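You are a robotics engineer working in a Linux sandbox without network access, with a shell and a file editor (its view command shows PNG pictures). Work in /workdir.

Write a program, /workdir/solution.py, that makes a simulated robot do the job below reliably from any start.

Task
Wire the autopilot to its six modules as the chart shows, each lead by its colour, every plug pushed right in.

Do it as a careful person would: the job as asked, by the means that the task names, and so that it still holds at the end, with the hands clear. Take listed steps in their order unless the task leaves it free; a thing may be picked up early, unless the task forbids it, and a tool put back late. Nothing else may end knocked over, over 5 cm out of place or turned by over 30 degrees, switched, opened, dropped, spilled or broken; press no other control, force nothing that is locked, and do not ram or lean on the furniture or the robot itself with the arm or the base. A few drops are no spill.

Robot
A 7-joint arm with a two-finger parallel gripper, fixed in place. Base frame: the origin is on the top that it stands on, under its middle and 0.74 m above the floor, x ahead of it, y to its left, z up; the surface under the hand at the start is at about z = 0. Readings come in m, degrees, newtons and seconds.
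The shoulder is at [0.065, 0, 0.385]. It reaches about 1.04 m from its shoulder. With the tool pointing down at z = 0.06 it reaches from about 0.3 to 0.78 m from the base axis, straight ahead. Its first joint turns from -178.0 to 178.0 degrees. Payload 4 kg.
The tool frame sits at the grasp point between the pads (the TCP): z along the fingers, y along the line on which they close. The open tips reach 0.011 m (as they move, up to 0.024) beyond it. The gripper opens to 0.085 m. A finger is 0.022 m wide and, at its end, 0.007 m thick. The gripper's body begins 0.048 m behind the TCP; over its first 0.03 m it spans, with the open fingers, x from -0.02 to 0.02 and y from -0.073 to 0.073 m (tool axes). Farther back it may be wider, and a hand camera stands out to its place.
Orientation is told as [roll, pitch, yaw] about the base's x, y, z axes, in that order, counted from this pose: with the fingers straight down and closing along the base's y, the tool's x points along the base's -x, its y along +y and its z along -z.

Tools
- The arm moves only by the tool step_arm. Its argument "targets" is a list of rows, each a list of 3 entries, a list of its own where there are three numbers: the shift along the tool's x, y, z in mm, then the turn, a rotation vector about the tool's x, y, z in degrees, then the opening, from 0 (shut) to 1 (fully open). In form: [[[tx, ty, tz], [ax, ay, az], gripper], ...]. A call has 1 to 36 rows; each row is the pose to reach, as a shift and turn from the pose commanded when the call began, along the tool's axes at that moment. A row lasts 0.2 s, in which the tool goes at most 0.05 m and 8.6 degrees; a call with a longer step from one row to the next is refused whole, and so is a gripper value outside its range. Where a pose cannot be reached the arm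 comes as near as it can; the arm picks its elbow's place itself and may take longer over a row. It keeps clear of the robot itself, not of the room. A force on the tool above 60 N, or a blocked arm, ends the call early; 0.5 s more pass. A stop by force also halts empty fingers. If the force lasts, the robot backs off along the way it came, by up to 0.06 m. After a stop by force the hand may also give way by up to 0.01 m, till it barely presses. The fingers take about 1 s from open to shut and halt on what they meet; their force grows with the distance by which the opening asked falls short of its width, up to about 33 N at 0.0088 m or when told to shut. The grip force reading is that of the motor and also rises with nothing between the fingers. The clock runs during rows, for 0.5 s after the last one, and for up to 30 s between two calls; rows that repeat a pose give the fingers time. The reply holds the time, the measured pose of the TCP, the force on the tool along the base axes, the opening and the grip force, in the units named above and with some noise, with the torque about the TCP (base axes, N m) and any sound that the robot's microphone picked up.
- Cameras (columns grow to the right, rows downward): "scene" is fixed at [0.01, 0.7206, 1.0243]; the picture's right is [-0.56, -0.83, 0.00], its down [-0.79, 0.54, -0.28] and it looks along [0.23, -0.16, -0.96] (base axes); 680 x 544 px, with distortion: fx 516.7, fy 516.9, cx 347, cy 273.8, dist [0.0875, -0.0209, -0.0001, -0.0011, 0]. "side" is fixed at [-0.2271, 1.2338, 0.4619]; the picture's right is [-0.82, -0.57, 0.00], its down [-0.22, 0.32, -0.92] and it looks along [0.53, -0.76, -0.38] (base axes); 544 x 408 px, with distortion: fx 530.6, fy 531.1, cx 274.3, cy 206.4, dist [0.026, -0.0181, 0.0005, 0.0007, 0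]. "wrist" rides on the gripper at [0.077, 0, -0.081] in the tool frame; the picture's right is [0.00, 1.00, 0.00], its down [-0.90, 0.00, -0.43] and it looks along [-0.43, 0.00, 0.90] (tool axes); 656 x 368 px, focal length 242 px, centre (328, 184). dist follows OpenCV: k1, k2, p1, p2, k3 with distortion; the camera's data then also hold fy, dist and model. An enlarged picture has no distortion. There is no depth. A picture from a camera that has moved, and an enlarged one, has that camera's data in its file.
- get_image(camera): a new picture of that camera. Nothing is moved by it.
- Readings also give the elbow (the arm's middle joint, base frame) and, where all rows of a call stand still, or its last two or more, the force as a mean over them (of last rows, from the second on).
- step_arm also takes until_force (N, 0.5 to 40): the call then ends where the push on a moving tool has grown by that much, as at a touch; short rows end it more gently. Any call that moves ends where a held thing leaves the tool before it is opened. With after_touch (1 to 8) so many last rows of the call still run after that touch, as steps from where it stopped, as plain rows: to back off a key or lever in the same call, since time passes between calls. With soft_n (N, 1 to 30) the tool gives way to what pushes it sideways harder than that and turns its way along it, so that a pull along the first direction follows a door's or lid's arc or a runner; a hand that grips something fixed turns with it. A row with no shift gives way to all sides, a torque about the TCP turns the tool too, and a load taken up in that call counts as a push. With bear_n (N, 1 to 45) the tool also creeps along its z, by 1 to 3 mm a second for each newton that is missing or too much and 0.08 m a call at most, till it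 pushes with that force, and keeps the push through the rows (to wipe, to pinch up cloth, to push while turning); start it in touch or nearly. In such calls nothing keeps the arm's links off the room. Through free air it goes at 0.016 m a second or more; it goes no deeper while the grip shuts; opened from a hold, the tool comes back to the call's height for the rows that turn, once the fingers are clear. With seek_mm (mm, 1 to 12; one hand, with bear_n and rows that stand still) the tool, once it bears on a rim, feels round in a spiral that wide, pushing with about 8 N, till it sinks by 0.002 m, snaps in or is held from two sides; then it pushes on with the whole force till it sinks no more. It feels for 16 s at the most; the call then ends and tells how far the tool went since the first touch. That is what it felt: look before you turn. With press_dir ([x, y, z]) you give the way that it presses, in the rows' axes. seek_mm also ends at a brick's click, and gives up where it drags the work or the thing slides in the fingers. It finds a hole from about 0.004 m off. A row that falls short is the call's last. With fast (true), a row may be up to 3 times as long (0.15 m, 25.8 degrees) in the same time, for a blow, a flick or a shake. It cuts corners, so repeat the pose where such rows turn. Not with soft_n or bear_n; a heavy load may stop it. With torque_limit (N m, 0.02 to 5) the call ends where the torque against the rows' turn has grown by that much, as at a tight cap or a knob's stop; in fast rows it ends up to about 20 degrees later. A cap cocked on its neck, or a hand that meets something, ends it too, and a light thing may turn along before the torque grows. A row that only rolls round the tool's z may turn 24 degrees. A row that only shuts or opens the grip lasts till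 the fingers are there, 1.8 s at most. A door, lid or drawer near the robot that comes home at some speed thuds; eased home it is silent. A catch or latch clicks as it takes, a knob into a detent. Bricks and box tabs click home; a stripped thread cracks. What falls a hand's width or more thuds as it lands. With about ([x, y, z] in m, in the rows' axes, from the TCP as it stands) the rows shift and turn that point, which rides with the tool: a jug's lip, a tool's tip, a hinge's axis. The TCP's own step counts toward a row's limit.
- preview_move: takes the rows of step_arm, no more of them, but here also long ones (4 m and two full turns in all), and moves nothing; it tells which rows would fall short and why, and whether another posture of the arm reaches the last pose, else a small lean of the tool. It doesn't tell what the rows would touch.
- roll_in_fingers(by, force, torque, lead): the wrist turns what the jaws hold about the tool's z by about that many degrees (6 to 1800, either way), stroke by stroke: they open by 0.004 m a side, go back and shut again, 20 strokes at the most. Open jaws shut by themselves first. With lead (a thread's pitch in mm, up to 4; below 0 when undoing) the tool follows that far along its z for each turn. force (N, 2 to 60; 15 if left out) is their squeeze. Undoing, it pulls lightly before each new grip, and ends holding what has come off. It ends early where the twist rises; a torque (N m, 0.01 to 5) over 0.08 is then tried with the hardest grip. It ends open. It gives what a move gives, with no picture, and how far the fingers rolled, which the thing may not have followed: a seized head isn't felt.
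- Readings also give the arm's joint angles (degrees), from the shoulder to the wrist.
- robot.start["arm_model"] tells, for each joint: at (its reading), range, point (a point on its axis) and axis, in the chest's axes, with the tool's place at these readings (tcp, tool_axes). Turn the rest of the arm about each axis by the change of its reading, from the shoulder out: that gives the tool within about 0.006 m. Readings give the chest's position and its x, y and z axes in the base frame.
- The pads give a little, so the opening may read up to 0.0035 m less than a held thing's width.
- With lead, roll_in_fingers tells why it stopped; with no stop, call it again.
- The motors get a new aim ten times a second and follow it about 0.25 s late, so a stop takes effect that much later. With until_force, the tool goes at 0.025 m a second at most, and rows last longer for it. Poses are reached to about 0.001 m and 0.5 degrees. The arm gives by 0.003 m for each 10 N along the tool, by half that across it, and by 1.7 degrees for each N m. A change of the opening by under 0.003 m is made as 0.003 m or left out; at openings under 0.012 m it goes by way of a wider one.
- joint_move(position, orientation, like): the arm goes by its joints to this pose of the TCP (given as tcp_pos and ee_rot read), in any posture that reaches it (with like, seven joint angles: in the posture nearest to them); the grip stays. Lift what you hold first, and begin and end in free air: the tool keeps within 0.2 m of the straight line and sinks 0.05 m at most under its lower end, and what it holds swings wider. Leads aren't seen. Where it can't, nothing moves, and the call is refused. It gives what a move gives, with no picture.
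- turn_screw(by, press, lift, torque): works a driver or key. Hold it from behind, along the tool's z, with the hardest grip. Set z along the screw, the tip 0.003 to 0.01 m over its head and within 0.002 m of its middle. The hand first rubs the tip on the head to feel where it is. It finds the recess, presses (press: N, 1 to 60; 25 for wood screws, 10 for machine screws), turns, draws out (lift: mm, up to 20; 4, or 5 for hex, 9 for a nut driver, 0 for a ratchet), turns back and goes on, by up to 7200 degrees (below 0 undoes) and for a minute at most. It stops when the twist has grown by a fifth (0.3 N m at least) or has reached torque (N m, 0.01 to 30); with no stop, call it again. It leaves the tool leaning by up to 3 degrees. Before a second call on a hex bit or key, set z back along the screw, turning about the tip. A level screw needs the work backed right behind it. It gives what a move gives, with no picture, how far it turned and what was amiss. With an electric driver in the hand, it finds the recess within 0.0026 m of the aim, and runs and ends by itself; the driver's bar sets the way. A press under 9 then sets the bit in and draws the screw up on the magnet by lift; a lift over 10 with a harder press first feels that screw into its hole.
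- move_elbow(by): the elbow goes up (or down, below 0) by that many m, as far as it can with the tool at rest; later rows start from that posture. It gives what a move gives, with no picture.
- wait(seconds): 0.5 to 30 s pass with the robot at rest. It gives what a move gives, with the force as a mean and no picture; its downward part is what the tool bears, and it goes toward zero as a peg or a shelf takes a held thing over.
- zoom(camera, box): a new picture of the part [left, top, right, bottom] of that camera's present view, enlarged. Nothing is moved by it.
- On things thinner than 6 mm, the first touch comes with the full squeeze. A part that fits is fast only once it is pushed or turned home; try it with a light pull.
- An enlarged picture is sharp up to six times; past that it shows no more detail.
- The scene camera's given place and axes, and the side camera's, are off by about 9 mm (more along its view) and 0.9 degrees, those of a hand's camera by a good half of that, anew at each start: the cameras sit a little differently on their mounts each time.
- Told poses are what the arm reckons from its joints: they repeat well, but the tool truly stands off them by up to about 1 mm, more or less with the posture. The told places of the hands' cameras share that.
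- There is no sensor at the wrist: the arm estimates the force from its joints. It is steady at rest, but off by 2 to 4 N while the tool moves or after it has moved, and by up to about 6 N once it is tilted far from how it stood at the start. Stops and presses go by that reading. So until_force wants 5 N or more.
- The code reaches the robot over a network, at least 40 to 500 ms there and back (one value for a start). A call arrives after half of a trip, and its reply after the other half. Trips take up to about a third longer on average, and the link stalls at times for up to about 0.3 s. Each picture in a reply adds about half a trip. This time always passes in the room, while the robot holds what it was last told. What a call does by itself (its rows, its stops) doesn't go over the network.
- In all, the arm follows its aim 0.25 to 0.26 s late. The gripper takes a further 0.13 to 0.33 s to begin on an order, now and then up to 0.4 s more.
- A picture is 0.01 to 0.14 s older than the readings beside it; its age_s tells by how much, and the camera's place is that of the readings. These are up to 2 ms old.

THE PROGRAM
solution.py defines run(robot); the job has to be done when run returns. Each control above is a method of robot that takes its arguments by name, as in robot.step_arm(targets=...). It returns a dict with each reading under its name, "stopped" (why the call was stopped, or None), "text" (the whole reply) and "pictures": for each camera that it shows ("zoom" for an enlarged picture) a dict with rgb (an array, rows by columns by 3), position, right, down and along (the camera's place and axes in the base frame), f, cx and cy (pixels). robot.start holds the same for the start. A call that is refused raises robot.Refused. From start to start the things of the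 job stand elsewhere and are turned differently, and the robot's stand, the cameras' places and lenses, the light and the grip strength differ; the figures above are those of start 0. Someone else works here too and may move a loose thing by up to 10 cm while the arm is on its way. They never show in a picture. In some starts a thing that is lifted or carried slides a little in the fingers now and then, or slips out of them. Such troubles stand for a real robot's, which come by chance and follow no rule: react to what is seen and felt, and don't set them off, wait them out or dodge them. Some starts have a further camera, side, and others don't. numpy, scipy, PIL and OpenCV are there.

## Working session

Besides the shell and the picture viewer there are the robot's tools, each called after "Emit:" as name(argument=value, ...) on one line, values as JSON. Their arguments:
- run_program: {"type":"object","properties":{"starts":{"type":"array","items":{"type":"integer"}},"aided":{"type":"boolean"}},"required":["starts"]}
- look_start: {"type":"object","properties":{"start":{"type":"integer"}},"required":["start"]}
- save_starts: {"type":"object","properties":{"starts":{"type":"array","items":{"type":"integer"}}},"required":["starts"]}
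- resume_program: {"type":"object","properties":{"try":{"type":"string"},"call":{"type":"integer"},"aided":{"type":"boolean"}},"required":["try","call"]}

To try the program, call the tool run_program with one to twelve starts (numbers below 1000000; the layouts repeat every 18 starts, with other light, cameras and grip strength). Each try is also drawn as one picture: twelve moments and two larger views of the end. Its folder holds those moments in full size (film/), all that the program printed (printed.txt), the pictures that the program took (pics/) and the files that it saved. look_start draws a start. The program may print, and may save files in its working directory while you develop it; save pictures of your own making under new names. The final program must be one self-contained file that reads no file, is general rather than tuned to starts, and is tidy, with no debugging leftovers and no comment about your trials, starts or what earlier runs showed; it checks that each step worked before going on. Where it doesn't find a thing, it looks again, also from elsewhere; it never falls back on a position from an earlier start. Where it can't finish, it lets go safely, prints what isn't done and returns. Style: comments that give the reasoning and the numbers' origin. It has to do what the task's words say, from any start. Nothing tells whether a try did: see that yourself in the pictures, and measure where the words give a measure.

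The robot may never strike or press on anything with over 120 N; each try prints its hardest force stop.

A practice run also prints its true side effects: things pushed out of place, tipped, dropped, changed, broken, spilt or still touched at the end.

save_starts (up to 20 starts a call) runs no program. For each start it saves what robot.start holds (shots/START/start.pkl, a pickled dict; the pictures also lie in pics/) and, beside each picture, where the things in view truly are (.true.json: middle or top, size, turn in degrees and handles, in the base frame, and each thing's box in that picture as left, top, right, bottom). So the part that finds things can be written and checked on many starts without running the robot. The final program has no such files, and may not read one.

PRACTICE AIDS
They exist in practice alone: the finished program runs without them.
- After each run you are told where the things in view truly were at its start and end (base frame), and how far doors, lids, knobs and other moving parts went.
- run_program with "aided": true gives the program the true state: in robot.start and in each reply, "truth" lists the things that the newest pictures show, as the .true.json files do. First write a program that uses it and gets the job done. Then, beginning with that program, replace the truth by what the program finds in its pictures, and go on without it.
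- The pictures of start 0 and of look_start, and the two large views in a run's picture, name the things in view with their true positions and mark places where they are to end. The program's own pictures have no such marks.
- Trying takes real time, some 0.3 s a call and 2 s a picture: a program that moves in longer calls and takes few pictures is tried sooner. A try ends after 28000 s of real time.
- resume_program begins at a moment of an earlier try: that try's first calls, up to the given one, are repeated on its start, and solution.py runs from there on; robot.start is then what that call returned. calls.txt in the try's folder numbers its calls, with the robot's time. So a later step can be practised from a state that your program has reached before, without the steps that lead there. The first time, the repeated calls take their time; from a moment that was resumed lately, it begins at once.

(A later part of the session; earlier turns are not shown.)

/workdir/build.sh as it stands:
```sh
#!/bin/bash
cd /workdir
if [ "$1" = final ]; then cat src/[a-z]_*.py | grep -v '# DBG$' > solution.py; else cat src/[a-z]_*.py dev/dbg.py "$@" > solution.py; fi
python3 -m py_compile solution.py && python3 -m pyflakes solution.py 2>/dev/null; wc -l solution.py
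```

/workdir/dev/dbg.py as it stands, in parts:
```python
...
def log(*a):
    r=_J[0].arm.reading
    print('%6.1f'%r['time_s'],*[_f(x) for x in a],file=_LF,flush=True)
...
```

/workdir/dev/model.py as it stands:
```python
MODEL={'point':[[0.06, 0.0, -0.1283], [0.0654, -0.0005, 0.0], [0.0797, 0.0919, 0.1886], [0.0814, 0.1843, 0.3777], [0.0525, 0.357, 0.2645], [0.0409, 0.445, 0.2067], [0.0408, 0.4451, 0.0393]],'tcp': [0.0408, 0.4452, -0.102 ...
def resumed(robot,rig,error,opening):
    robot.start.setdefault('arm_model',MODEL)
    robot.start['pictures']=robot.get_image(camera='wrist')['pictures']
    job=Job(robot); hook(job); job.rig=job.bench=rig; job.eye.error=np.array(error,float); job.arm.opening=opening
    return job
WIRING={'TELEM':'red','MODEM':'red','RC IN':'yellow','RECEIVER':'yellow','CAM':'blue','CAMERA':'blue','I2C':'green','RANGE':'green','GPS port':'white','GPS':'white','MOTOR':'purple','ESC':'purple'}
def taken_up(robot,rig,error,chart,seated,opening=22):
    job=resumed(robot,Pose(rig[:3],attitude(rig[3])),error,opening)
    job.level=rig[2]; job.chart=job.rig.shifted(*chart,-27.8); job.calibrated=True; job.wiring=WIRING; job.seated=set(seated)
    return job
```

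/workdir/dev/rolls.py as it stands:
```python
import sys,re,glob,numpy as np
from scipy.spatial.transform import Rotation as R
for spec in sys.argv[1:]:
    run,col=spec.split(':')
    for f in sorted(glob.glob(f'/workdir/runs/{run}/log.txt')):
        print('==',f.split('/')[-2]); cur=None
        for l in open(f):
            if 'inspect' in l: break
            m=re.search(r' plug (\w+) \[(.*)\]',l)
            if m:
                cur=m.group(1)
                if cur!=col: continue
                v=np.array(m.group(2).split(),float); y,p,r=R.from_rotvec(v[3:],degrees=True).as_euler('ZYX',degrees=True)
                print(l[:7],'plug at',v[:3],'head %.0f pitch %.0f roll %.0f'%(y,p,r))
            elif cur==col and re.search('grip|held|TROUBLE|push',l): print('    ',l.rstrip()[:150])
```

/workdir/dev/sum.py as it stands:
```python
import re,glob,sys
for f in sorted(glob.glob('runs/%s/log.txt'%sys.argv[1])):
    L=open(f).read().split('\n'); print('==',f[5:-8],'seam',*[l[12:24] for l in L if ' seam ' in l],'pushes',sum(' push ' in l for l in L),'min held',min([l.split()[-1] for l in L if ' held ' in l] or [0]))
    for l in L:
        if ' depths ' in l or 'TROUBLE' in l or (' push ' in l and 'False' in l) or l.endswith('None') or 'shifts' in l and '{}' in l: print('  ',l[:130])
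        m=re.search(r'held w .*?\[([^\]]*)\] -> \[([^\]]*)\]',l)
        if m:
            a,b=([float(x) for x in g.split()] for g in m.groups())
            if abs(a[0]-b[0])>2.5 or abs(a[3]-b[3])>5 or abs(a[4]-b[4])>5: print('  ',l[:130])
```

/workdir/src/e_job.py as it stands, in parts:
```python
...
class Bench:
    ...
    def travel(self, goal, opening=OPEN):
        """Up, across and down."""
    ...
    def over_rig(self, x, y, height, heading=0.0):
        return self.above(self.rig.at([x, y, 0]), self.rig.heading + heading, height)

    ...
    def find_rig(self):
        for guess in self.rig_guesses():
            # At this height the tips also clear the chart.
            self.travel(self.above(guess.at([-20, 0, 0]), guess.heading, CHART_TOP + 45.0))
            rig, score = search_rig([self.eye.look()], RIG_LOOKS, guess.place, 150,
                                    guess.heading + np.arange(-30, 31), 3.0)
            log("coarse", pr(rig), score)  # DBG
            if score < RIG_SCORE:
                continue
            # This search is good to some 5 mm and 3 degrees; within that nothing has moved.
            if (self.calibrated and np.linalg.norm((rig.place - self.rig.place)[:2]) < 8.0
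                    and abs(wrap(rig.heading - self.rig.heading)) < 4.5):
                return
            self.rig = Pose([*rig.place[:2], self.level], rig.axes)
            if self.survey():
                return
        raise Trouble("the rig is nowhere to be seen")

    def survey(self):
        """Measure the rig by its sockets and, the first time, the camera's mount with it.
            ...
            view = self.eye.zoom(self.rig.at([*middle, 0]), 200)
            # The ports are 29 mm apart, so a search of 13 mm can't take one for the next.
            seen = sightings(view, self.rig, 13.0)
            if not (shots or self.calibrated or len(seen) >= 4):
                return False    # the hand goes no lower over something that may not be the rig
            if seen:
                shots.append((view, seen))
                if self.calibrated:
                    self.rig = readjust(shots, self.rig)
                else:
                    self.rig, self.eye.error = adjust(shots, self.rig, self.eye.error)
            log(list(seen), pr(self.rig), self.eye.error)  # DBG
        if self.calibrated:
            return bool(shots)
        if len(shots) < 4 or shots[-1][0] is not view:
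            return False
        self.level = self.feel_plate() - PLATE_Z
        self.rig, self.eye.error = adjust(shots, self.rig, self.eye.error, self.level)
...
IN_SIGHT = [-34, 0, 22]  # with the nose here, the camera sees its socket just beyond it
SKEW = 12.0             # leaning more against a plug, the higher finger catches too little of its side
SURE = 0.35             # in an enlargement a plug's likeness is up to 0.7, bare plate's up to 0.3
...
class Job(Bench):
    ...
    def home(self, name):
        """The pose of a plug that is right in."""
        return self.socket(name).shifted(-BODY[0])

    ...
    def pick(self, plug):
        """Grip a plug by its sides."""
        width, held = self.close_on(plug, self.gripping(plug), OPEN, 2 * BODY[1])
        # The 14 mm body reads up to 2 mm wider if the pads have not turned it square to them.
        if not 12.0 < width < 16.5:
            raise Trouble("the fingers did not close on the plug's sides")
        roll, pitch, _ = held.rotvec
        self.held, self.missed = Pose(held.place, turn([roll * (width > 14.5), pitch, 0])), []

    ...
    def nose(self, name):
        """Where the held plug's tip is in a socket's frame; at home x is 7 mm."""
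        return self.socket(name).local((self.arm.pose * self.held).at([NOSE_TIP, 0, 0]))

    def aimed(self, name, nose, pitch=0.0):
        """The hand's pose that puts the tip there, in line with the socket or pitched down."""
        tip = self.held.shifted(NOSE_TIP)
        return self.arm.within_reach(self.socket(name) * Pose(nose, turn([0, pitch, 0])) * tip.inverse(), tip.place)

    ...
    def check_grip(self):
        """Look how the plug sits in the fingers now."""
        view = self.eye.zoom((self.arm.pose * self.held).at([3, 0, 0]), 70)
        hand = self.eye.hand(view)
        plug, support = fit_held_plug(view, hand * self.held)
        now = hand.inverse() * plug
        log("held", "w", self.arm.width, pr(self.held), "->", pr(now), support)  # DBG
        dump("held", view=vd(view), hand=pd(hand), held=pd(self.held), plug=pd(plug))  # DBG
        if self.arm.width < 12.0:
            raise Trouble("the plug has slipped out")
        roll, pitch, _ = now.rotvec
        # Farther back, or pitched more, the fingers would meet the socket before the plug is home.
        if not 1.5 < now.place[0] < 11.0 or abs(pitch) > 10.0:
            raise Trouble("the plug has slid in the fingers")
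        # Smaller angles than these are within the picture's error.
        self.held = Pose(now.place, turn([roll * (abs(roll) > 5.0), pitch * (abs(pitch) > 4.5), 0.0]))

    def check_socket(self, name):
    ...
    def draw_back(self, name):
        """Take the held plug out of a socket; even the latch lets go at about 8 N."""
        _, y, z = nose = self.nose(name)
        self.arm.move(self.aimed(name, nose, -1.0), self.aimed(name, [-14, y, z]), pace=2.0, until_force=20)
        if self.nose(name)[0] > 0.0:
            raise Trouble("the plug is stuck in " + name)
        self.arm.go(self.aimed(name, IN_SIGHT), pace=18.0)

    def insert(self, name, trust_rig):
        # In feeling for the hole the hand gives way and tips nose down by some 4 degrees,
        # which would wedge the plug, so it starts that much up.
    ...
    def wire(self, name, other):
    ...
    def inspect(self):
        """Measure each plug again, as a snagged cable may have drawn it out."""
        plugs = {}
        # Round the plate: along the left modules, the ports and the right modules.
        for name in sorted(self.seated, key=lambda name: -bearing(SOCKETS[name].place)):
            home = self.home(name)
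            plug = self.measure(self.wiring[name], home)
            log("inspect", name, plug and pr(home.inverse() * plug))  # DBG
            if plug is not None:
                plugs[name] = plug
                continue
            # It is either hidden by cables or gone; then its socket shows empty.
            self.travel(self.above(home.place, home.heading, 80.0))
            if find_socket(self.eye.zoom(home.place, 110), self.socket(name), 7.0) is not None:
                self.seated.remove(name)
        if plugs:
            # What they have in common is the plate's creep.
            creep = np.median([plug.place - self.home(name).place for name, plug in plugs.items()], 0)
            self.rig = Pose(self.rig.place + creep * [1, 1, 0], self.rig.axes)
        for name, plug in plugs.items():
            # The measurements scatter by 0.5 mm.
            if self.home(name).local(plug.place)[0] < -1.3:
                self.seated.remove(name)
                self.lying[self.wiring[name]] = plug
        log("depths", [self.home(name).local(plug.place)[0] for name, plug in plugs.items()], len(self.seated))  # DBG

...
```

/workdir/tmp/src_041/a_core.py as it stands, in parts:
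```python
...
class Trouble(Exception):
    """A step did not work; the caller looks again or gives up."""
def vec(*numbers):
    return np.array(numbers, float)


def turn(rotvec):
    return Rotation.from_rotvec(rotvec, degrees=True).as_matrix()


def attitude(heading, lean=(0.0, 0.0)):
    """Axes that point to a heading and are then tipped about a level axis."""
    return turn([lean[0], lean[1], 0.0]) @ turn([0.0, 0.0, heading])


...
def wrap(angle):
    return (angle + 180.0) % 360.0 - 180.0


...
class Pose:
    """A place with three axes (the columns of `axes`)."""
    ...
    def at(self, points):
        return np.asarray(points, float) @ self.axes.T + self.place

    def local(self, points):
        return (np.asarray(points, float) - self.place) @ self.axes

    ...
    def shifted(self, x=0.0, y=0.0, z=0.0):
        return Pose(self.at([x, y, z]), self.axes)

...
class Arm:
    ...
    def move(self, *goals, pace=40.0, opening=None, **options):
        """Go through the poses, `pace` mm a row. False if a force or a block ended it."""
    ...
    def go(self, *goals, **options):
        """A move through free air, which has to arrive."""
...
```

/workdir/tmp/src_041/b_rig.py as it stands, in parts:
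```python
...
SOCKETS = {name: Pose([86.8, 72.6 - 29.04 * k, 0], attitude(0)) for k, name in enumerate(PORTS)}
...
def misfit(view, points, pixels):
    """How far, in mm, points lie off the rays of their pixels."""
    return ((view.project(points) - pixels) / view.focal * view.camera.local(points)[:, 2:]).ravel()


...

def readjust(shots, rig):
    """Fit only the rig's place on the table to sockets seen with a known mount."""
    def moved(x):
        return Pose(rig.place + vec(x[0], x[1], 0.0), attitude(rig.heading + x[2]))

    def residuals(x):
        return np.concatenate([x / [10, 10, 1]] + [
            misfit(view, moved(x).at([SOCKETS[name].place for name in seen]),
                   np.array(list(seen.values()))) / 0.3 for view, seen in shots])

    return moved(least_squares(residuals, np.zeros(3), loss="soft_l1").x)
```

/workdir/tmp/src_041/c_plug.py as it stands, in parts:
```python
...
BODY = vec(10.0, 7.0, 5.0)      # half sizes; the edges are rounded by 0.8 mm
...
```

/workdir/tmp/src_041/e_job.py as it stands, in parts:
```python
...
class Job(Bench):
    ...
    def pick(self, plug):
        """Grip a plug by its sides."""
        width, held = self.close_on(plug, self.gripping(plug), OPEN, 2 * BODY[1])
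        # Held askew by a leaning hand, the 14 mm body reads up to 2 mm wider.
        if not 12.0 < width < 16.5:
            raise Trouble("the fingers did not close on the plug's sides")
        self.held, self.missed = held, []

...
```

```bash
cd /workdir; python3 dev/sum.py '042_*'; python3 dev/rolls.py '042_start14*:red'; cat runs/042_start144/printed.txt; grep -v "likeness" runs/042_start144/log.txt | awk '$1>560' | cut -c1-170 | head -120
```

```text
== 042_start134 seam [0.1 0. ] [  pushes 12 min held 0.42
    146.9 held w 14.50 [  4.8  -0.  -22.  -10.   -1.1   0. ] -> [  4.   -0.  -22.1  -2.5  -1.1   0.1] 0.51
    592.1 depths [0.65, 0.34, 0.44, 0.12, 1.01, -0.03, -0.23, 1.20, 0.95, 0.52, 0.77, 0.62] 12
== 042_start142 seam [0.1 0. ] [  pushes 14 min held 0.41
    591.2 TROUBLE TELEM the plug lies awkwardly, so it is laid afresh first
    666.1 push TELEM seek -4.50 False [ 1.5 -0.2 -0.8  0.8  0.3  1.4] [-7.9  0.5  0.6] 13.90
    751.3 inspect GPS None
    828.1 depths [0.71, 0.36, -0.18, 0.93, -0.00, 0.32, 0.90, 0.82, 0.73, 0.58, 0.54] 11
    990.4 depths [0.88, 0.44, 0.62, -0.19, 1.06, -0.04, 0.59, 1.09, 0.91, 0.34, 0.31, 0.52] 12
== 042_start143 seam [-0.3 -0. ]  pushes 12 min held 0.40
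    467.9 held w 14.40 [  4.3   0.  -22.   10.2  -1.4   0. ] -> [  4.3  -0.  -22.    4.2   1.5   0.2] 0.63
    552.9 TROUBLE TELEM the plug lies awkwardly, so it is laid afresh first
    741.3 depths [0.44, 0.32, 0.56, 0.14, 0.84, 0.06, 0.89, 0.73, 0.03, 0.36, 0.48, 0.95] 12
== 042_start144 seam [0. 0.] [-1. pushes 19 min held 0.39
    562.0 TROUBLE TELEM the plug lies awkwardly, so it is laid afresh first
    762.3 depths [-1.82, -0.81, 0.09, -1.46, -0.57, -0.85, 0.58, 1.97, 1.18, 0.53, 1.84, 2.52] 10
    812.6 push RANGE seek -4.50 False [ 3.6  0.2  2.5 -3.  -3.2 -0.6] [  0.4  -5.1 -11.4] 14.10
    889.6 inspect GPS None
    964.3 depths [-1.69, -0.17, -2.55, -1.24, -1.44, 0.01, 0.43, 0.72, 0.38, 1.17, 2.08] 8
   1193.8 inspect GPS None
   1263.4 depths [-1.48, -0.15, -1.51, -0.99, -0.62, 0.01, 1.21, 1.06, 0.01, 1.09, 2.10] 9
== 042_start142
 454.2  plug at [-116.1  320.1  -15.6] head 180 pitch 1 roll 3
 580.0  plug at [-116.8  320.3  -17. ] head -180 pitch -0 roll -0
      591.2 TROUBLE TELEM the plug lies awkwardly, so it is laid afresh first
 618.5  plug at [-113.2  249.9  -17.3] head -170 pitch 0 roll 0
      627.8 grip 14.50 lean 5.95 [  4.9   0.  -20.7   5.6  -1.8   0.1] [ 0.1 -0.1  1.2]
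      644.8 held w 14.50 [  4.9   0.  -20.7   0.   -1.8   0. ] -> [  4.4  -0.  -20.7   4.5   1.2   0.1] 0.62
      666.1 push TELEM seek -4.50 False [ 1.5 -0.2 -0.8  0.8  0.3  1.4] [-7.9  0.5  0.6] 13.90
      670.4 held w 13.90 [  4.4  -0.  -20.7   0.    0.    0. ] -> [  4.7  -0.  -20.7   1.5  -0.   -0. ] 0.80
      683.1 push TELEM seek -7.00 True [ 7.4  0.3 -0.3 -1.7 -1.7  1.3] [-7.8 -1.1  0.6] 13.90
 698.1  plug at [-138.1   -7.3  -16. ] head -154 pitch 5 roll -0
      707.7 grip 13.90 lean 5.24 [  5.1   0.4 -19.5  -0.1  -0.2  -0.1] [-0.5 -1.3  0.4]
      714.3 held w 13.90 [  5.1   0.  -19.5  -0.   -0.2   0. ] -> [  3.8  -0.  -19.5   0.   -0.2   0. ] 0.53
      727.2 push MODEM seek -4.50 True [ 6.5 -0.2  1.2  0.1 -0.4 -0.5] [-9.2  0.7  3. ] 13.90
== 042_start143
 423.0  plug at [-118.2  319.8  -17.6] head -179 pitch -0 roll -0
 543.6  plug at [-117.9  319.5  -16.9] head -180 pitch -0 roll -0
      552.9 TROUBLE TELEM the plug lies awkwardly, so it is laid afresh first
 576.4  plug at [-113.7  242.8  -16.3] head -169 pitch -0 roll -0
      584.3 grip 14.40 lean 6.21 [  4.8  -0.1 -21.    5.5  -2.   -0.1] [0.4 0.2 2.4]
      600.4 held w 14.40 [  4.8  -0.  -21.    0.   -2.    0. ] -> [  5.6  -0.  -21.    3.    1.    0.1] 0.66
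      615.2 push TELEM seek -4.50 True [ 7.5  0.5 -0.3 -1.8 -0.8  0.7] [-7.7 -0.6  1.1] 14.00
 628.2  plug at [-133.6  -13.   -15.7] head -145 pitch 6 roll 0
      636.3 grip 14.00 lean 5.60 [  4.8  -0.1 -20.5  -0.2  -0.2   0. ] [-0.2  1.3  1. ]
      643.0 held w 14.00 [  4.8  -0.  -20.5  -0.   -0.2   0. ] -> [  5.3  -0.  -20.5   0.    2.8  -0. ] 0.61
      656.4 push MODEM seek -4.50 True [ 7.9  0.8 -0.   1.   0.3 -0.9] [-6.5  1.7  0.4] 14.00
== 042_start144
 431.4  plug at [-117.2  320.2  -17.5] head -180 pitch 0 roll -1
 552.8  plug at [-116.8  319.2  -16.3] head -180 pitch 1 roll -1
      562.0 TROUBLE TELEM the plug lies awkwardly, so it is laid afresh first
 599.9  plug at [-116.8  242.   -17.2] head -169 pitch 0 roll -0
      608.1 grip 14.40 lean 6.30 [  5.   -0.2 -20.9   5.7  -2.1   0.1] [ 1.4 -2.2  1.9]
      624.2 held w 14.10 [  5.   -0.  -20.9   0.   -2.1   0. ] -> [  5.3  -0.  -20.9  -0.    0.9   0. ] 0.66
      634.4 push TELEM seek -4.50 True [ 7.6  0.2 -0.8 -1.3  1.   0.5] [-6.7 -1.2  1.5] 14.10
 647.5  plug at [-132.3  -16.   -16.3] head -146 pitch 6 roll 0
      655.7 grip 14.10 lean 5.75 [  5.   -0.2 -20.4  -0.3  -0.1  -0. ] [ 0.3  1.  -0.1]
      662.4 held w 14.10 [  5.   -0.  -20.4  -0.   -0.1   0. ] -> [  4.7   0.  -20.4  -0.   -0.1  -0. ] 0.56
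      675.4 push MODEM seek -4.50 True [ 7.5  0.3 -0.1  1.9  0.5 -1.2] [-8.1  0.2  1.4] 14.10
TELEM: the plug lies awkwardly, so it is laid afresh first
Not plugged in: TELEM, GPS, RANGE
 562.0 TROUBLE TELEM the plug lies awkwardly, so it is laid afresh first
 572.8 coarse [275.7 507.5  30.    0.    0.    1. ] 0.65
 575.0 [TELEM] [282.  510.4  30.6   0.    0.    0.9] [-1.9 -0.1 -6.4 -0.5  0.3 -0. ]
 578.2 [TELEM] [282.  510.5  30.6   0.    0.    0.9] [-1.9 -0.1 -6.4 -0.5  0.3 -0. ]
 581.4 [] [282.  510.5  30.6   0.    0.    0.9] [-1.9 -0.1 -6.4 -0.5  0.3 -0. ]
 584.1 [] [282.  510.5  30.6   0.    0.    0.9] [-1.9 -0.1 -6.4 -0.5  0.3 -0. ]
 588.8 [] [282.  510.5  30.6   0.    0.    0.9] [-1.9 -0.1 -6.4 -0.5  0.3 -0. ]
 594.9 spot red 130.00 [[0.63, [-117.  242.  -18.   -1.   -1. -169.]]]
 599.9 plug red [-116.8  242.   -17.2    0.5    0.3 -168.6] 0.38
 608.1 grip 14.40 lean 6.30 [  5.   -0.2 -20.9   5.7  -2.1   0.1] [ 1.4 -2.2  1.9]
 624.2 held w 14.10 [  5.   -0.  -20.9   0.   -2.1   0. ] -> [  5.3  -0.  -20.9  -0.    0.9   0. ] 0.66
 624.2    shifts TELEM {TELEM:[-0.   0.3]}
 634.4 push TELEM seek -4.50 True [ 7.6  0.2 -0.8 -1.3  1.   0.5] [-6.7 -1.2  1.5] 14.10
 642.8 spot red 130.00 [[0.69, [-132.  -16.  -17.    2.    4. -146.]]]
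 647.5 plug red [-132.3  -16.   -16.3    7.4    2.1 -146.1] 5.75
 655.7 grip 14.10 lean 5.75 [  5.   -0.2 -20.4  -0.3  -0.1  -0. ] [ 0.3  1.  -0.1]
 662.4 held w 14.10 [  5.   -0.  -20.4  -0.   -0.1   0. ] -> [  4.7   0.  -20.4  -0.   -0.1  -0. ] 0.56
 662.4    shifts MODEM {MODEM:[-1.9  0.1]}
 675.4 push MODEM seek -4.50 True [ 7.5  0.3 -0.1  1.9  0.5 -1.2] [-8.1  0.2  1.4] 14.10
 682.5 plug green [-65.1 107.2  -0.    0.4   0.6  90.7] 0.65
 682.5 inspect RANGE [-0.4  0.1 -0.   0.6  0.1  0.7]
 688.2 plug red [-10.6 108.2   0.1   0.5   1.3  88.9] 1.25
 688.2 inspect MODEM [ 0.6  0.6  0.1  1.1  0.5 -1.1]
 694.3 plug white [ 45.2 109.2  -0.3   0.8   0.6  91.1] 0.94
 694.3 inspect GPS [ 1.6 -0.2 -0.3  0.9 -0.1  1.1]
 709.0 plug red [77.6 74.6 -0.  -0.7 -0.3  0.6] 0.75
 709.0 inspect TELEM [ 0.8  2.  -0.  -0.7 -0.3  0.6]
 715.1 plug yellow [78.5 45.1  0.2  1.6 -3.1  2.1] 3.50
 715.1 inspect RC IN [ 1.7  1.5  0.2  1.6 -3.1  2.1]
 720.7 plug blue [78.2 16.   0.3  0.7 -0.1  1.6] 0.71
 720.7 inspect CAM [ 1.4  1.5  0.3  0.7 -0.1  1.6]
 726.2 plug green [ 79.7 -12.4   0.4  -1.7  -3.    0.6] 3.47
 726.2 inspect I2C [ 2.9  2.1  0.4 -1.7 -3.   0.6]
 733.5 plug white [ 81.1 -41.4  -0.3  -0.8  -6.   -1.4] 6.05
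 733.5 inspect GPS port [ 4.3  2.2 -0.3 -0.8 -6.  -1.4]
 740.7 plug purple [ 80.3 -70.2  -0.4  -1.5  -0.7  -1.7] 1.62
 740.7 inspect MOTOR [ 3.5  2.4 -0.4 -1.5 -0.7 -1.7]
 750.0 plug yellow [  48.7 -106.7    0.2    1.6    0.7  -88.5] 1.59
 750.0 inspect RECEIVER [-0.9  3.7  0.2  0.6  1.5  1.5]
 755.9 plug purple [  -6.1 -108.    -0.1    1.1    1.8  -89. ] 1.89
 755.9 inspect ESC [ 0.4  3.9 -0.1 -0.4  1.8  1. ]
 762.3 plug blue [ -60.8 -108.7    0.2    0.6    0.   -88.7] 0.50
 762.3 inspect CAMERA [1.1 4.2 0.2 0.4 0.4 1.3]
 762.3 depths [-1.82, -0.81, 0.09, -1.46, -0.57, -0.85, 0.58, 1.97, 1.18, 0.53, 1.84, 2.52] 10
 774.1 plug green [-67.7 105.7   0.1   0.1   0.9  90.5] 0.79
 783.3 grip 14.10 lean 0.79 [  5.1   0.4 -22.4   0.2   0.1  -0. ] [0.7 0.  0.3]
 787.7 held w 14.10 [  5.1   0.  -22.4   0.    0.1   0. ] -> [  5.1   0.  -22.4   0.   -2.9  -0. ] 0.57
 787.7    shifts RANGE {RANGE:[-1.6  2.3]}
 812.6 push RANGE seek -4.50 False [ 3.6  0.2  2.5 -3.  -3.2 -0.6] [  0.4  -5.1 -11.4] 14.10
 816.8 push RANGE rock -2.50 True [ 7.2  0.2  3.1 -0.2 -2.4  0.1] [ -0.3  -5.1 -11. ] 14.10
 831.9 plug red [77.6 75.3 -0.1 -1.   0.3  0.5] 1.01
 839.8 grip 14.10 lean 1.01 [  4.8  -0.3 -22.1   0.    0.1  -0. ] [ 0.7 -1.  -0.7]
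 844.7 held w 14.10 [  4.8  -0.  -22.1   0.    0.1   0. ] -> [  5.   -0.  -22.1  -0.    3.1  -0. ] 0.73
 844.7    shifts TELEM {TELEM:[0.5 2.5]}
 857.0 push TELEM seek -4.50 True [ 7.9  0.3 -0.3 -0.6 -1.3  0.4] [-6.9 -0.6  1.8] 14.10
 872.0 plug green [-65.6 105.2   0.7  -3.4   1.8  90.2] 3.47
 872.0 inspect RANGE [-2.4  0.6  0.7 -1.   3.3  0.2]
 878.4 plug red [-10.7 106.8  -0.4   0.6   0.8  88.3] 0.94
 878.4 inspect MODEM [-0.8  0.7 -0.4  0.9  0.1 -1.7]
 889.6 inspect GPS None
 907.8 plug red [77.2 72.5 -0.1 -0.6 -0.3  0.8] 0.67
 907.8 inspect TELEM [ 0.4 -0.1 -0.1 -0.6 -0.3  0.8]
 914.0 plug yellow [78.6 42.9 -0.3  2.  -2.4  2.4] 3.11
 914.0 inspect RC IN [ 1.8 -0.7 -0.3  2.  -2.4  2.4]
 920.1 plug blue [78.4 14.3 -0.6  0.1  0.1  1.7] 0.12
 920.1 inspect CAM [ 1.6 -0.3 -0.6  0.1  0.1  1.7]
 926.0 plug green [ 79.8 -14.5   0.2   0.   -4.5   1.6] 4.48
 926.0 inspect I2C [ 3.   0.   0.2  0.  -4.5  1.6]
 933.5 plug white [ 80.2 -43.3   0.1  -0.9  -6.1  -1.4] 6.15
 933.5 inspect GPS port [ 3.4  0.3  0.1 -0.9 -6.1 -1.4]
 941.6 plug purple [ 80.5 -71.9   0.1  -1.8  -2.7  -1. ] 3.22
 941.6 inspect MOTOR [ 3.7  0.7  0.1 -1.8 -2.7 -1. ]
 951.5 plug yellow [  48.3 -108.7    0.     1.5    0.6  -88.4] 1.43
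 951.5 inspect RECEIVER [1.1 3.3 0.  0.5 1.3 1.6]
 957.9 plug purple [  -6.4 -109.4   -0.1    0.8    0.9  -89. ] 1.05
 957.9 inspect ESC [ 1.8  3.6 -0.1 -0.   1.1  1. ]
 964.3 plug blue [ -61.2 -110.4    0.1    0.4   -0.3  -88.7] 0.46
 964.3 inspect CAMERA [2.8 3.8 0.1 0.5 0.  1.3]
 964.3 depths [-1.69, -0.17, -2.55, -1.24, -1.44, 0.01, 0.43, 0.72, 0.38, 1.17, 2.08] 8
 972.1 plug blue [75.  15.  -0.2  0.6 -0.   1.3] 0.59
 979.7 grip 14.10 lean 0.59 [  5.   -0.6 -23.    0.1  -0.    0.1] [-0.5 -0.3  1.2]
 984.4 held w 14.10 [  5.  -0. -23.   0.  -0.   0.] -> [  6.  -0. -23.   0.  -0.  -0.] 0.82
 984.4    shifts CAM {CAM:[-1.8  0.8]}
 995.5 push CAM seek -4.50 True [ 8.7  0.1 -0.7  0.7 -1.8  0.3] [-6.8 -0.7 -0. ] 14.10
1010.1 plug green [-66.3 105.1   0.6  -3.9   2.5  89.9] 4.17
1018.1 grip 14.10 lean 4.17 [  4.7  -0.4 -21.4  -0.2  -0.    0.2] [1.6 0.6 0.6]
1022.6 held w 14.10 [  4.7  -0.  -21.4  -0.   -0.    0. ] -> [  2.7  -0.  -21.4  -0.   -3.    0. ] 0.54
1022.6    shifts RANGE {RANGE:[-2.6  1.3]}
1034.7 push RANGE seek -4.50 True [ 5.7 -0.2  1.   0.7 -1.   0.1] [-8.3  0.1  0.5] 14.10
1047.1 spot white 480 [[0.32, [ 54. 102.  -8.  -8.   4.  67.]], [0.29, [178. -22. -15.  66. -73. -69.]], [0.22, [156.  29. -15.  67.  71.  69.]], [0.21, [-39. -13.  -6.  
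1047.1 spot white 75.00 [[0.58, [ 54. 103.  -9.  -4.   2.  69.]], [0.18, [74. 32. -8. -1.  3. -1.]], [0.14, [74. 61. -8.  8. -6.  3.]], [0.13, [  57.   85.   -8.    4.   
1078.0 plug white [ 53.1 102.8  -6.9  -1.5   1.2  70. ] 1.78
1086.3 grip 14.10 lean 1.78 [  5.   -0.4 -21.7  -0.2   0.1   0.1] [ 0.9  0.6 -0.7]
1099.0 held w 14.10 [  5.   -0.  -21.7   0.    0.1   0. ] -> [  2.8   0.  -21.7  -0.   -2.9  -0. ] 0.39
1099.0    shifts GPS {GPS:[ 2.4 -0.2]}
1122.3 push GPS seek -4.50 True [ 5.9  0.5  1.8  1.5 -0.3 -0.2] [-7.9  0.6  1.9] 14.10
1137.2 plug red [77.6 73.4 -0.5 -0.6 -1.8  0.4] 1.91
1145.7 grip 14.10 lean 1.91 [  5.   -0.1 -23.    0.2  -0.    0.1] [1.4 0.2 1. ]
1150.3 held w 14.10 [  5.  -0. -23.   0.  -0.   0.] -> [  6.3   0.  -23.   -1.5  -0.   -0. ] 0.72
1150.3    shifts TELEM {TELEM:[0.1 0.8]}
1162.6 push TELEM seek -4.50 True [ 9.1  0.3 -1.   0.  -1.2  1.2] [-6.7 -0.8  1.7] 14.10
1177.4 plug green [-64.9 105.3   0.    1.5   0.   90.1] 1.38
1177.4 inspect RANGE [-2.3 -0.1  0.   1.  -1.   0.1]
1184.0 plug red [-11.  106.6   0.   -0.1   0.9  88.3] 0.80
1184.0 inspect MODEM [-1.   1.   0.   0.5  0.6 -1.7]
1193.8 inspect GPS None
1212.0 plug red [77.7 72.5 -0.5 -0.5 -0.4  1.4] 0.59
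1212.0 inspect TELEM [ 0.9 -0.1 -0.5 -0.5 -0.4  1.4]
1217.5 plug yellow [78.3 42.5  0.4  1.2 -3.1  3.2] 3.34
1217.5 inspect RC IN [ 1.5 -1.1  0.4  1.2 -3.1  3.2]
1224.8 plug blue [78.6 14.3 -0.1  0.9 -0.2  0.6] 0.94
1224.8 inspect CAM [ 1.8 -0.2 -0.1  0.9 -0.2  0.6]
1230.2 plug green [ 79.3 -14.8   0.1   1.1  -2.6   1.6] 2.83
1230.2 inspect I2C [ 2.5 -0.3  0.1  1.1 -2.6  1.6]
1237.2 plug white [ 80.5 -42.9  -0.1  -1.7  -6.2  -2.5] 6.41
1237.2 inspect GPS port [ 3.7  0.7 -0.1 -1.7 -6.2 -2.5]
1244.6 plug purple [ 80.3 -71.9  -0.   -2.6  -2.7  -1.2] 3.77
1244.6 inspect MOTOR [ 3.5  0.7 -0.  -2.6 -2.7 -1.2]
1252.2 plug yellow [  48.3 -108.4    0.3    1.6    0.5  -88.2] 1.51
1252.2 inspect RECEIVER [0.8 3.3 0.3 0.7 1.3 1.8]
```

View /workdir/runs/042_start144/film.png

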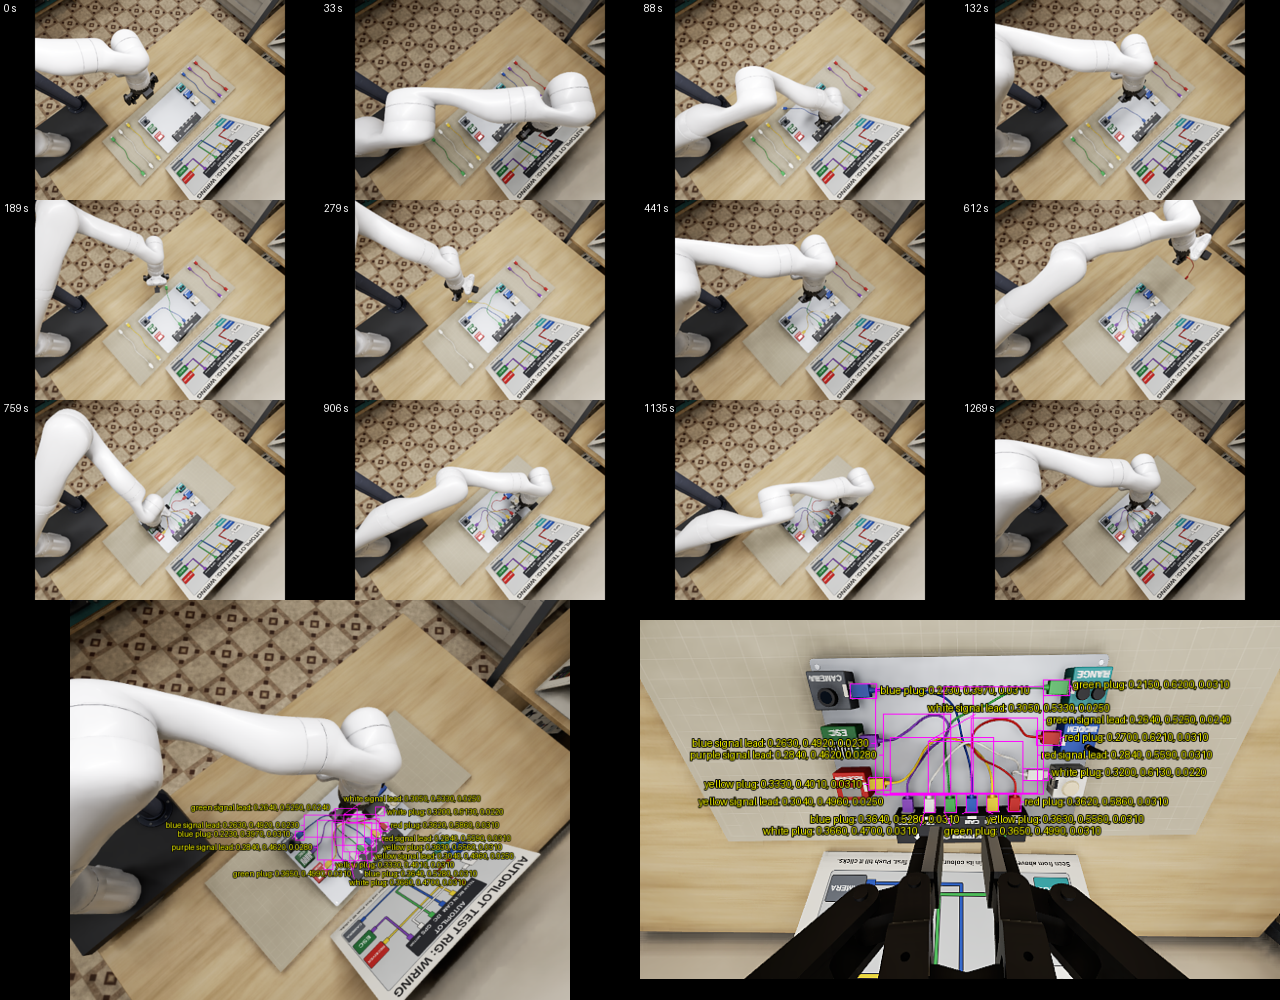

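```bash
cd /workdir && for r in 042_start144 042_start142; do echo == $r; grep -n -i "pop" runs/$r/moves.txt | cut -c1-220; done; awk '$1>662 && $1<673' runs/042_start142/moves.txt | cut -c1-200; echo; awk '$1>835 && $1<846' runs/042_start144/moves.txt | cut -c1-200; echo;  awk '$1>785 && $1<820' runs/042_start144/moves.txt | cut -c1-330
python3 - <<'E'
import re,glob,collections
c=collections.defaultdict(list)
for f in glob.glob('runs/0[24][1289]_*/log.txt'):
    for l in open(f):
        m=re.search(r'held w ([\d.]+) \[([^\]]*)\] -> \[([^\]]*)\]',l)
        if m:
            b=[float(x) for x in m.group(3).split()]; c[m.group(1)].append(b[3])
for k in sorted(c): print(k,len(c[k]),sorted(collections.Counter(round(x/1.5)*1.5 for x in c[k]).items()))
E
```

```text
== 042_start144
242: 786.4  3.1s 11 rows miss [0.2 0.1 0.2] at [215.5 590.9  53.1] h 91.0 t 0.2 F [-0.4 -0.1 -1. ] w 14.1 q [ 102   77   64   70  -68   71 -127] pop 
259: 843.1  3.3s 12 rows miss [ 0.2 -0.7  0.2] at [331.7 584.5  52.5] h 0.8 t 0.3 F [2.9 0.3 0.2] w 14.1 q [ 73  68  20  59 -23  56 128] pop 
261: 848.1  3.4s  5 rows miss [0.4 0.3 0.6] at [339.6 585.   56.5] h 0.8 t 4.5 F [1.1 0.5 0.8] w 14.1 q [ 76  68  23  61 -22  53 127] pop 
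300: 983.0  3.3s 11 rows miss [-0.1  0.4 -0.3] at [335.7 527.   52. ] h 1.1 t 0.2 F [ 1.4 -0.2 -0.3] w 14.1 q [ 76  64  27  74 -33  50 140] pop 
314:1021.4  3.3s 12 rows miss [-0.2  0.5  0.5] at [215.5 592.6  53.3] h 91.1 t 0.1 F [ 1.6  0.1 -1.1] w 14.1 q [ 102   79   68   69  -71   74 -127] pop 
345:1149.0  3.3s 12 rows miss [ 0.  -0.4 -0.1] at [332.  585.   52.4] h 1.0 t 0.1 F [3.2 0.1 0.8] w 14.1 q [ 62  68  -8  58   9  55 111] pop 
346:1150.3  1.3s  2 rows miss [-0.4 -0.5 -0.7] at [311.6 583.6  74.9] h 1.1 t 0.1 F [ 1.  -0.3  0.2] w 14.1 q [ 63  65  -8  61   9  55 109] pop 
== 042_start142
192: 670.4  1.5s  2 rows miss [-0.9  0.6 -0.7] at [331.  573.   72.5] h 0.0 t 0.3 F [ 1.2 -0.9 -0.4] w 13.9 q [ 64  65  -2  61   3  54 114] pop 
 666.1 15.6s  3 rows miss [ 6.1 -1.   1.1] at [367.5 571.4  50.6] h 1.4 t 0.9 F [-7.9  0.5  0.6] w 13.9 q [ 60  68  -3  58   3  54 119]  stopped in row 3: it sank and bears again, or is held from two 
 668.9  2.8s  9 rows miss [ 1.3 -0.3  0.5] at [353.2 571.9  51. ] h -0.1 t 0.4 F [ 1.4 -1.2 -0.2] w 13.9 q [ 62  67  -2  59   3  53 116]  
 670.4  1.5s  2 rows miss [-0.9  0.6 -0.7] at [331.  573.   72.5] h 0.0 t 0.3 F [ 1.2 -0.9 -0.4] w 13.9 q [ 64  65  -2  61   3  54 114] pop 

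 835.3  3.4s  5 rows miss [ 0.4 -0.6 -0. ] at [353.7 585.3  74.8] h 1.5 t 1.1 F [1.9 0.  0. ] w 21.9 q [ 71  68  20  53 -21  62 128]  
 837.2  1.9s  5 rows miss [-0.2 -0.1 -0.7] at [353.1 585.5  55.1] h 1.5 t 1.0 F [ 0.6 -0.7 -0.7] w 21.9 q [ 71  70  21  53 -22  61 129]  
 838.3  1.1s  1 rows miss [ 0.2  0.3 -0.2] at [353.4 585.8  52.6] h 1.5 t 1.0 F [ 0.7 -0.9 -0.7] w 21.9 q [ 71  70  21  53 -22  61 129]  
 839.8  1.5s  1 rows miss [ 0.1  0.1 -0.4] at [353.4 585.7  52.4] h 1.5 t 1.0 F [ 0.7 -1.  -0.7] w 14.1 q [ 71  70  21  53 -22  61 129]  
 843.1  3.3s 12 rows miss [ 0.2 -0.7  0.2] at [331.7 584.5  52.5] h 0.8 t 0.3 F [2.9 0.3 0.2] w 14.1 q [ 73  68  20  59 -23  56 128] pop 
 844.7  1.6s  2 rows miss [-0.5 -0.1 -0.1] at [311.1 581.7  74.6] h 0.8 t 0.1 F [ 1.   0.  -0.7] w 14.1 q [ 75  65  20  62 -22  56 127]  

 786.4  3.1s 11 rows miss [0.2 0.1 0.2] at [215.5 590.9  53.1] h 91.0 t 0.2 F [-0.4 -0.1 -1. ] w 14.1 q [ 102   77   64   70  -68   71 -127] pop 
 787.7  1.3s  2 rows miss [-0.4  0.5 -0.6] at [217.7 571.3  74.4] h 91.0 t 0.1 F [ 2.3 -1.8  0.2] w 14.1 q [ 103   74   64   75  -67   71 -124]  
 791.8  4.1s  5 rows miss [0.8 0.3 0.1] at [216.2 596.8  56.3] h 90.9 t 4.6 F [ 1.  -0.6  0.1] w 14.1 q [ 102   75   62   75  -71   65 -123]  
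 793.8  2.0s  2 rows miss [0.1 0.5 0.6] at [215.4 599.   51.8] h 90.9 t 4.6 F [ 1.  -1.3  0. ] w 14.1 q [ 102   76   63   74  -72   66 -123]  
 811.5 17.7s  3 rows miss [-1.5  7.2  2. ] at [213.8 605.8  53.4] h 90.4 t 3.9 F [ 1.  -8.2  0.6] w 14.1 q [ 103   76   62   71  -66   65 -130]   the tool went since the first touch: [-0.0023, 0.0035, 0.0025]
 812.6  1.1s  1 rows miss [-1.8 10.3  2.8] at [213.6 605.5  54.2] h 90.4 t 4.4 F [  5.1   0.5 -11.4] w 14.1 q [ 103   76   61   72  -67   64 -129]  
 815.7  3.1s 11 rows miss [0.  3.9 1. ] at [215.  609.7  55.5] h 91.0 t 1.4 F [  1.9 -14.7  -4.7] w 14.1 q [ 100   76   60   67  -65   69 -130] snap 
 816.8  1.1s  1 rows miss [-0.2 11.3  0.7] at [214.9 609.4  55.2] h 91.0 t 2.4 F [  5.1  -0.2 -11. ] w 14.1 q [ 100   76   60   68  -66   67 -129]  
 818.7  1.9s  1 rows miss [0. 0. 0.] at [214.9 609.4  55.2] h 91.0 t 2.4 F [ 0.3 -0.1  0.5] w 21.9 q [ 100   76   60   68  -66   67 -129]  
13.90 67 [(-3.0, 1), (-1.5, 8), (0.0, 41), (1.5, 15), (3.0, 2)]
14.00 69 [(-3.0, 1), (-1.5, 7), (0.0, 44), (1.5, 12), (3.0, 3), (4.5, 1), (6.0, 1)]
14.10 120 [(-1.5, 14), (0.0, 81), (1.5, 21), (3.0, 2), (4.5, 2)]
14.30 2 [(-6.0, 1), (-1.5, 1)]
14.40 7 [(1.5, 1), (3.0, 1), (4.5, 2), (6.0, 2), (12.0, 1)]
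14.50 5 [(-3.0, 1), (3.0, 1), (4.5, 1), (6.0, 2)]
14.70 2 [(7.5, 1), (16.5, 1)]
15.00 1 [(6.0, 1)]
```

```bash
cd /workdir && python3 - <<'E'
def edit(p,pairs):
    s=open(p).read()
    for a,b in pairs:
        assert s.count(a)==1,(s.count(a),a)
        s=s.replace(a,b)
    open(p,'w').write(s)
s=open('src/b_rig.py').read()
a=s.index("def readjust(shots, rig):")
s=s[:a]+'''def readjust(rig, misfits):
    """Fit only the rig's place on the table; `misfits` tells, in mm, how ill a pose of it suits."""
    def moved(x):
        return Pose(rig.place + vec(x[0], x[1], 0.0), attitude(rig.heading + x[2]))

    def residuals(x):
        return np.concatenate([x / [10, 10, 1], np.concatenate(misfits(moved(x))) / 0.3])

    return moved(least_squares(residuals, np.zeros(3), loss="soft_l1").x)
'''
open('src/b_rig.py','w').write(s)
edit('src/e_job.py',[
('''            # This search is good to some 5 mm and 3 degrees; within that nothing has moved.
            if (self.calibrated and np.linalg.norm((rig.place - self.rig.place)[:2]) < 8.0
                    and abs(wrap(rig.heading - self.rig.heading)) < 4.5):
                return
            self.rig = Pose([*rig.place[:2], self.level], rig.axes)
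            if self.survey():
                return
''','''            # This search is good to some 10 mm and 4 degrees; within that a known pose is the better one.
            known = (self.calibrated and np.linalg.norm((rig.place - self.rig.place)[:2]) < 13.0
                     and abs(wrap(rig.heading - self.rig.heading)) < 5.0)
            if not known:
                self.rig = Pose([*rig.place[:2], self.level], rig.axes)
            if self.survey() or known:
                return
'''),
('''                    self.rig = readjust(shots, self.rig)
''','''                    self.rig = readjust(self.rig, lambda rig: [
                        misfit(shot, rig.at([SOCKETS[name].place]), pixel)
                        for shot, pixels in shots for name, pixel in pixels.items()])
'''),
('''            # What they have in common is the plate's creep.
            creep = np.median([plug.place - self.home(name).place for name, plug in plugs.items()], 0)
            self.rig = Pose(self.rig.place + creep * [1, 1, 0], self.rig.axes)
''','''            # What they have in common is the plate's creep.
            self.rig = readjust(self.rig, lambda rig: [
                (rig * SOCKETS[name]).shifted(-BODY[0]).local(plug.place)[:2] for name, plug in plugs.items()])
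'''),
('''        _, y, z = nose = self.nose(name)
        self.arm.move(self.aimed(name, nose, -1.0), self.aimed(name, [-14, y, z]), pace=2.0, until_force=20)
        if self.nose(name)[0] > 0.0:
            raise Trouble("the plug is stuck in " + name)
        self.arm.go(self.aimed(name, IN_SIGHT), pace=18.0)
''','''        _, y, z = nose = self.nose(name)
        self.arm.move(self.aimed(name, nose, -1.0), self.aimed(name, [-4, y, z]), pace=2.0, until_force=20)
        # It rises at once: farther back the fingers would hook a neighbour's cable.
        if self.nose(name)[0] > -1.0 or not self.arm.move(self.aimed(name, [-5, 0, IN_SIGHT[2]]),
                                                          pace=4.0, until_force=10):
            raise Trouble("the plug is stuck in " + name)
        self.arm.go(self.aimed(name, IN_SIGHT), pace=18.0)
'''),
('''SKEW = 12.0 ''','''SQUARE = 14.2           # a plug that reads wider sits rolled between the pads
SKEW = 12.0 '''),
('''        # The 14 mm body reads up to 2 mm wider if the pads have not turned it square to them.
''','''        # Held askew by a leaning hand, the 14 mm body reads up to 2 mm wider.
'''),
("roll * (width > 14.5)","roll * (width > SQUARE)"),
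('''        # Smaller angles than these are within the picture's error.
        self.held = Pose(now.place, turn([roll * (abs(roll) > 5.0), pitch * (abs(pitch) > 4.5), 0.0]))
''','''        # Smaller angles than these are within the picture's error, unless the width bears them out.
        rolled, pitched = abs(roll) > 5.0 or self.arm.width > SQUARE, abs(pitch) > 4.5
        self.held = Pose(now.place, turn([roll * rolled, pitch * pitched, 0.0]))
'''),
])
E
grep -n "" runs/042_start143/calls.txt | tail -5; grep -E " rig | chart " runs/042_start143/log.txt; grep -E "inspect" runs/042_start143/log.txt; tail -3 runs/042_start143/moves.txt | cut -c1-150
cat > dev/e30.py <<'E'
def run(robot):
    job=taken_up(robot,RIG,ERR,CH,list(SOCKETS))
    job.find_rig()
    job.inspect()
    for name in ['TELEM','MOTOR','GPS','RECEIVER','CAM','I2C','RC IN','GPS port','MODEM','ESC','RANGE','CAMERA']:
        other=next(n for n in SOCKETS if n!=name and WIRING[n]==WIRING[name])
        job.seated.discard(name); job.lying[WIRING[name]]=job.home(name)
        log('REPLUG',name)
        job.wire(name,other)
    job.inspect()
    job.travel(job.over_rig(10,0,200))
    print(len(job.seated))
E
```

```text
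343:343 739.1 s step_arm
344:344 739.5 s zoom
345:345 741.3 s step_arm
346:346 741.6 s zoom
347:347 746.5 s step_arm
  33.9 rig [299.6 499.8  30.5   0.    0.   -0.1] [-0.2 -3.4  4.5 -0.5 -0.2 -0.3] 30.50
  38.4 chart [172.    2.  -27.8   0.    0.    0. ] [red, yellow, blue, green, white, purple, white, red, green, yellow, purple, blue]
 663.6 inspect RANGE [ 0.4  0.1  0.   1.  -0.2  0. ]
 669.9 inspect MODEM [ 0.3  0.8  0.4  1.2  1.6 -1. ]
 675.9 inspect GPS [ 0.5  0.  -0.1  0.9  1.3 -0.4]
 689.5 inspect TELEM [ 0.1 -0.2 -0.4  0.1 -0.   0.7]
 695.8 inspect RC IN [ 0.8 -0.   0.1  0.4 -6.   0.4]
 703.9 inspect CAM [ 0.  -0.1 -0.1  0.7  0.4  0.4]
 710.0 inspect I2C [ 0.9 -0.   0.3  0.6 -5.   0.1]
 717.2 inspect GPS port [ 0.7  0.3  0.7 -0.5 -6.3 -0.7]
 722.5 inspect MOTOR [ 0.   0.4 -0.2 -0.6  0.3 -0.8]
 730.0 inspect RECEIVER [ 0.4 -0.3 -0.1 -0.1 -0.3  0.6]
 735.7 inspect ESC [ 0.5 -0.3  0.2  1.   0.1  0.5]
 741.3 inspect CAMERA [ 1.  -0.4 -0.1  0.8 -0.5  0.1]
 739.1  3.4s  6 rows miss [ 0.3 -0.4  0. ] at [290.9 382.2  85.5] h -90.0 t 0.1 F [0.  0.5 0.1] w 21.6 q [ 81  50  34 108 -46  36  72]  
 741.3  2.2s  3 rows miss [-0.1  0.1  0.5] at [180.5 382.9  86. ] h -90.0 t 0.1 F [ 1.8  1.2 -0.9] w 21.6 q [ 95  47  33 117 -51  31  65]  
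 746.5  5.2s 15 rows miss [ 0.  -0.2 -0.4] at [310.8 499.9 230.1] h -0.1 t 0.1 F [ 0.   0.  -0.7] w 21.6 q [ 75  44  22  78 -17  62 129]  
```

```bash
cd /workdir && sed -i 's/RIG,ERR,CH/[299.6,499.8,30.5,-0.1],[-0.2,-3.4,4.5,-0.5,-0.2,-0.3],(172,2)/' dev/e30.py && ./build.sh dev/model.py dev/e30.py
```

```text
1475 solution.py
```

Emit:
resume_program(try="042_start143", call=347)

```text
start 143: the program ran to its end; ended at 1421 s after 348 calls; force stops 0; side effects: none; picture: runs/043_start143/film.png
truly, at the start (base frame, m): red signal lead middle [0.3, 0.82, 0.011]; red plug middle [0.419, 0.82, 0.014], turned 90.0 degrees; red plug middle [0.18, 0.82, 0.014], turned 90.0 degrees; yellow signal lead middle [0.3, 0.285, 0.011]; yellow plug middle [0.419, 0.285, 0.014], turned 90.0 degrees; yellow plug middle [0.18, 0.285, 0.014], turned 90.0 degrees; blue signal lead middle [0.3, 0.715, 0.011]; blue plug middle [0.419, 0.715, 0.014], turned 90.0 degrees; blue plug middle [0.18, 0.715, 0.014], turned 90.0 degrees; green signal lead middle [0.3, 0.18, 0.011]; green plug middle [0.419, 0.18, 0.014], turned 90.0 degrees; green plug middle [0.18, 0.18, 0.014], turned 90.0 degrees; white signal lead middle [0.3, 0.233, 0.011]; white plug middle [0.419, 0.233, 0.014], turned 90.0 degrees; white plug middle [0.18, 0.233, 0.014], turned 90.0 degrees; purple signal lead middle [0.3, 0.767, 0.011]
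truly, at the end (base frame, m): red signal lead middle [0.301, 0.551, 0.029]; red plug middle [0.291, 0.612, 0.031], turned 178.0 degrees; red plug middle [0.382, 0.573, 0.031], turned -90.0 degrees; yellow signal lead middle [0.322, 0.485, 0.024]; yellow plug middle [0.382, 0.544, 0.031], turned 89.0 degrees; yellow plug middle [0.347, 0.389, 0.031], turned 180.0 degrees; blue signal lead middle [0.28, 0.482, 0.024]; blue plug middle [0.236, 0.389, 0.031], turned 0.0 degrees; blue plug middle [0.382, 0.515, 0.031], turned -91.0 degrees; green signal lead middle [0.282, 0.515, 0.024]; green plug middle [0.382, 0.486, 0.031], turned 92.0 degrees; green plug middle [0.236, 0.612, 0.031], turned 0.0 degrees; white signal lead middle [0.323, 0.512, 0.025]; white plug middle [0.382, 0.457, 0.031], turned 89.0 degrees; white plug middle [0.346, 0.612, 0.031], turned -1.0 degrees; purple signal lead middle [0.296, 0.448, 0.026]
12
```

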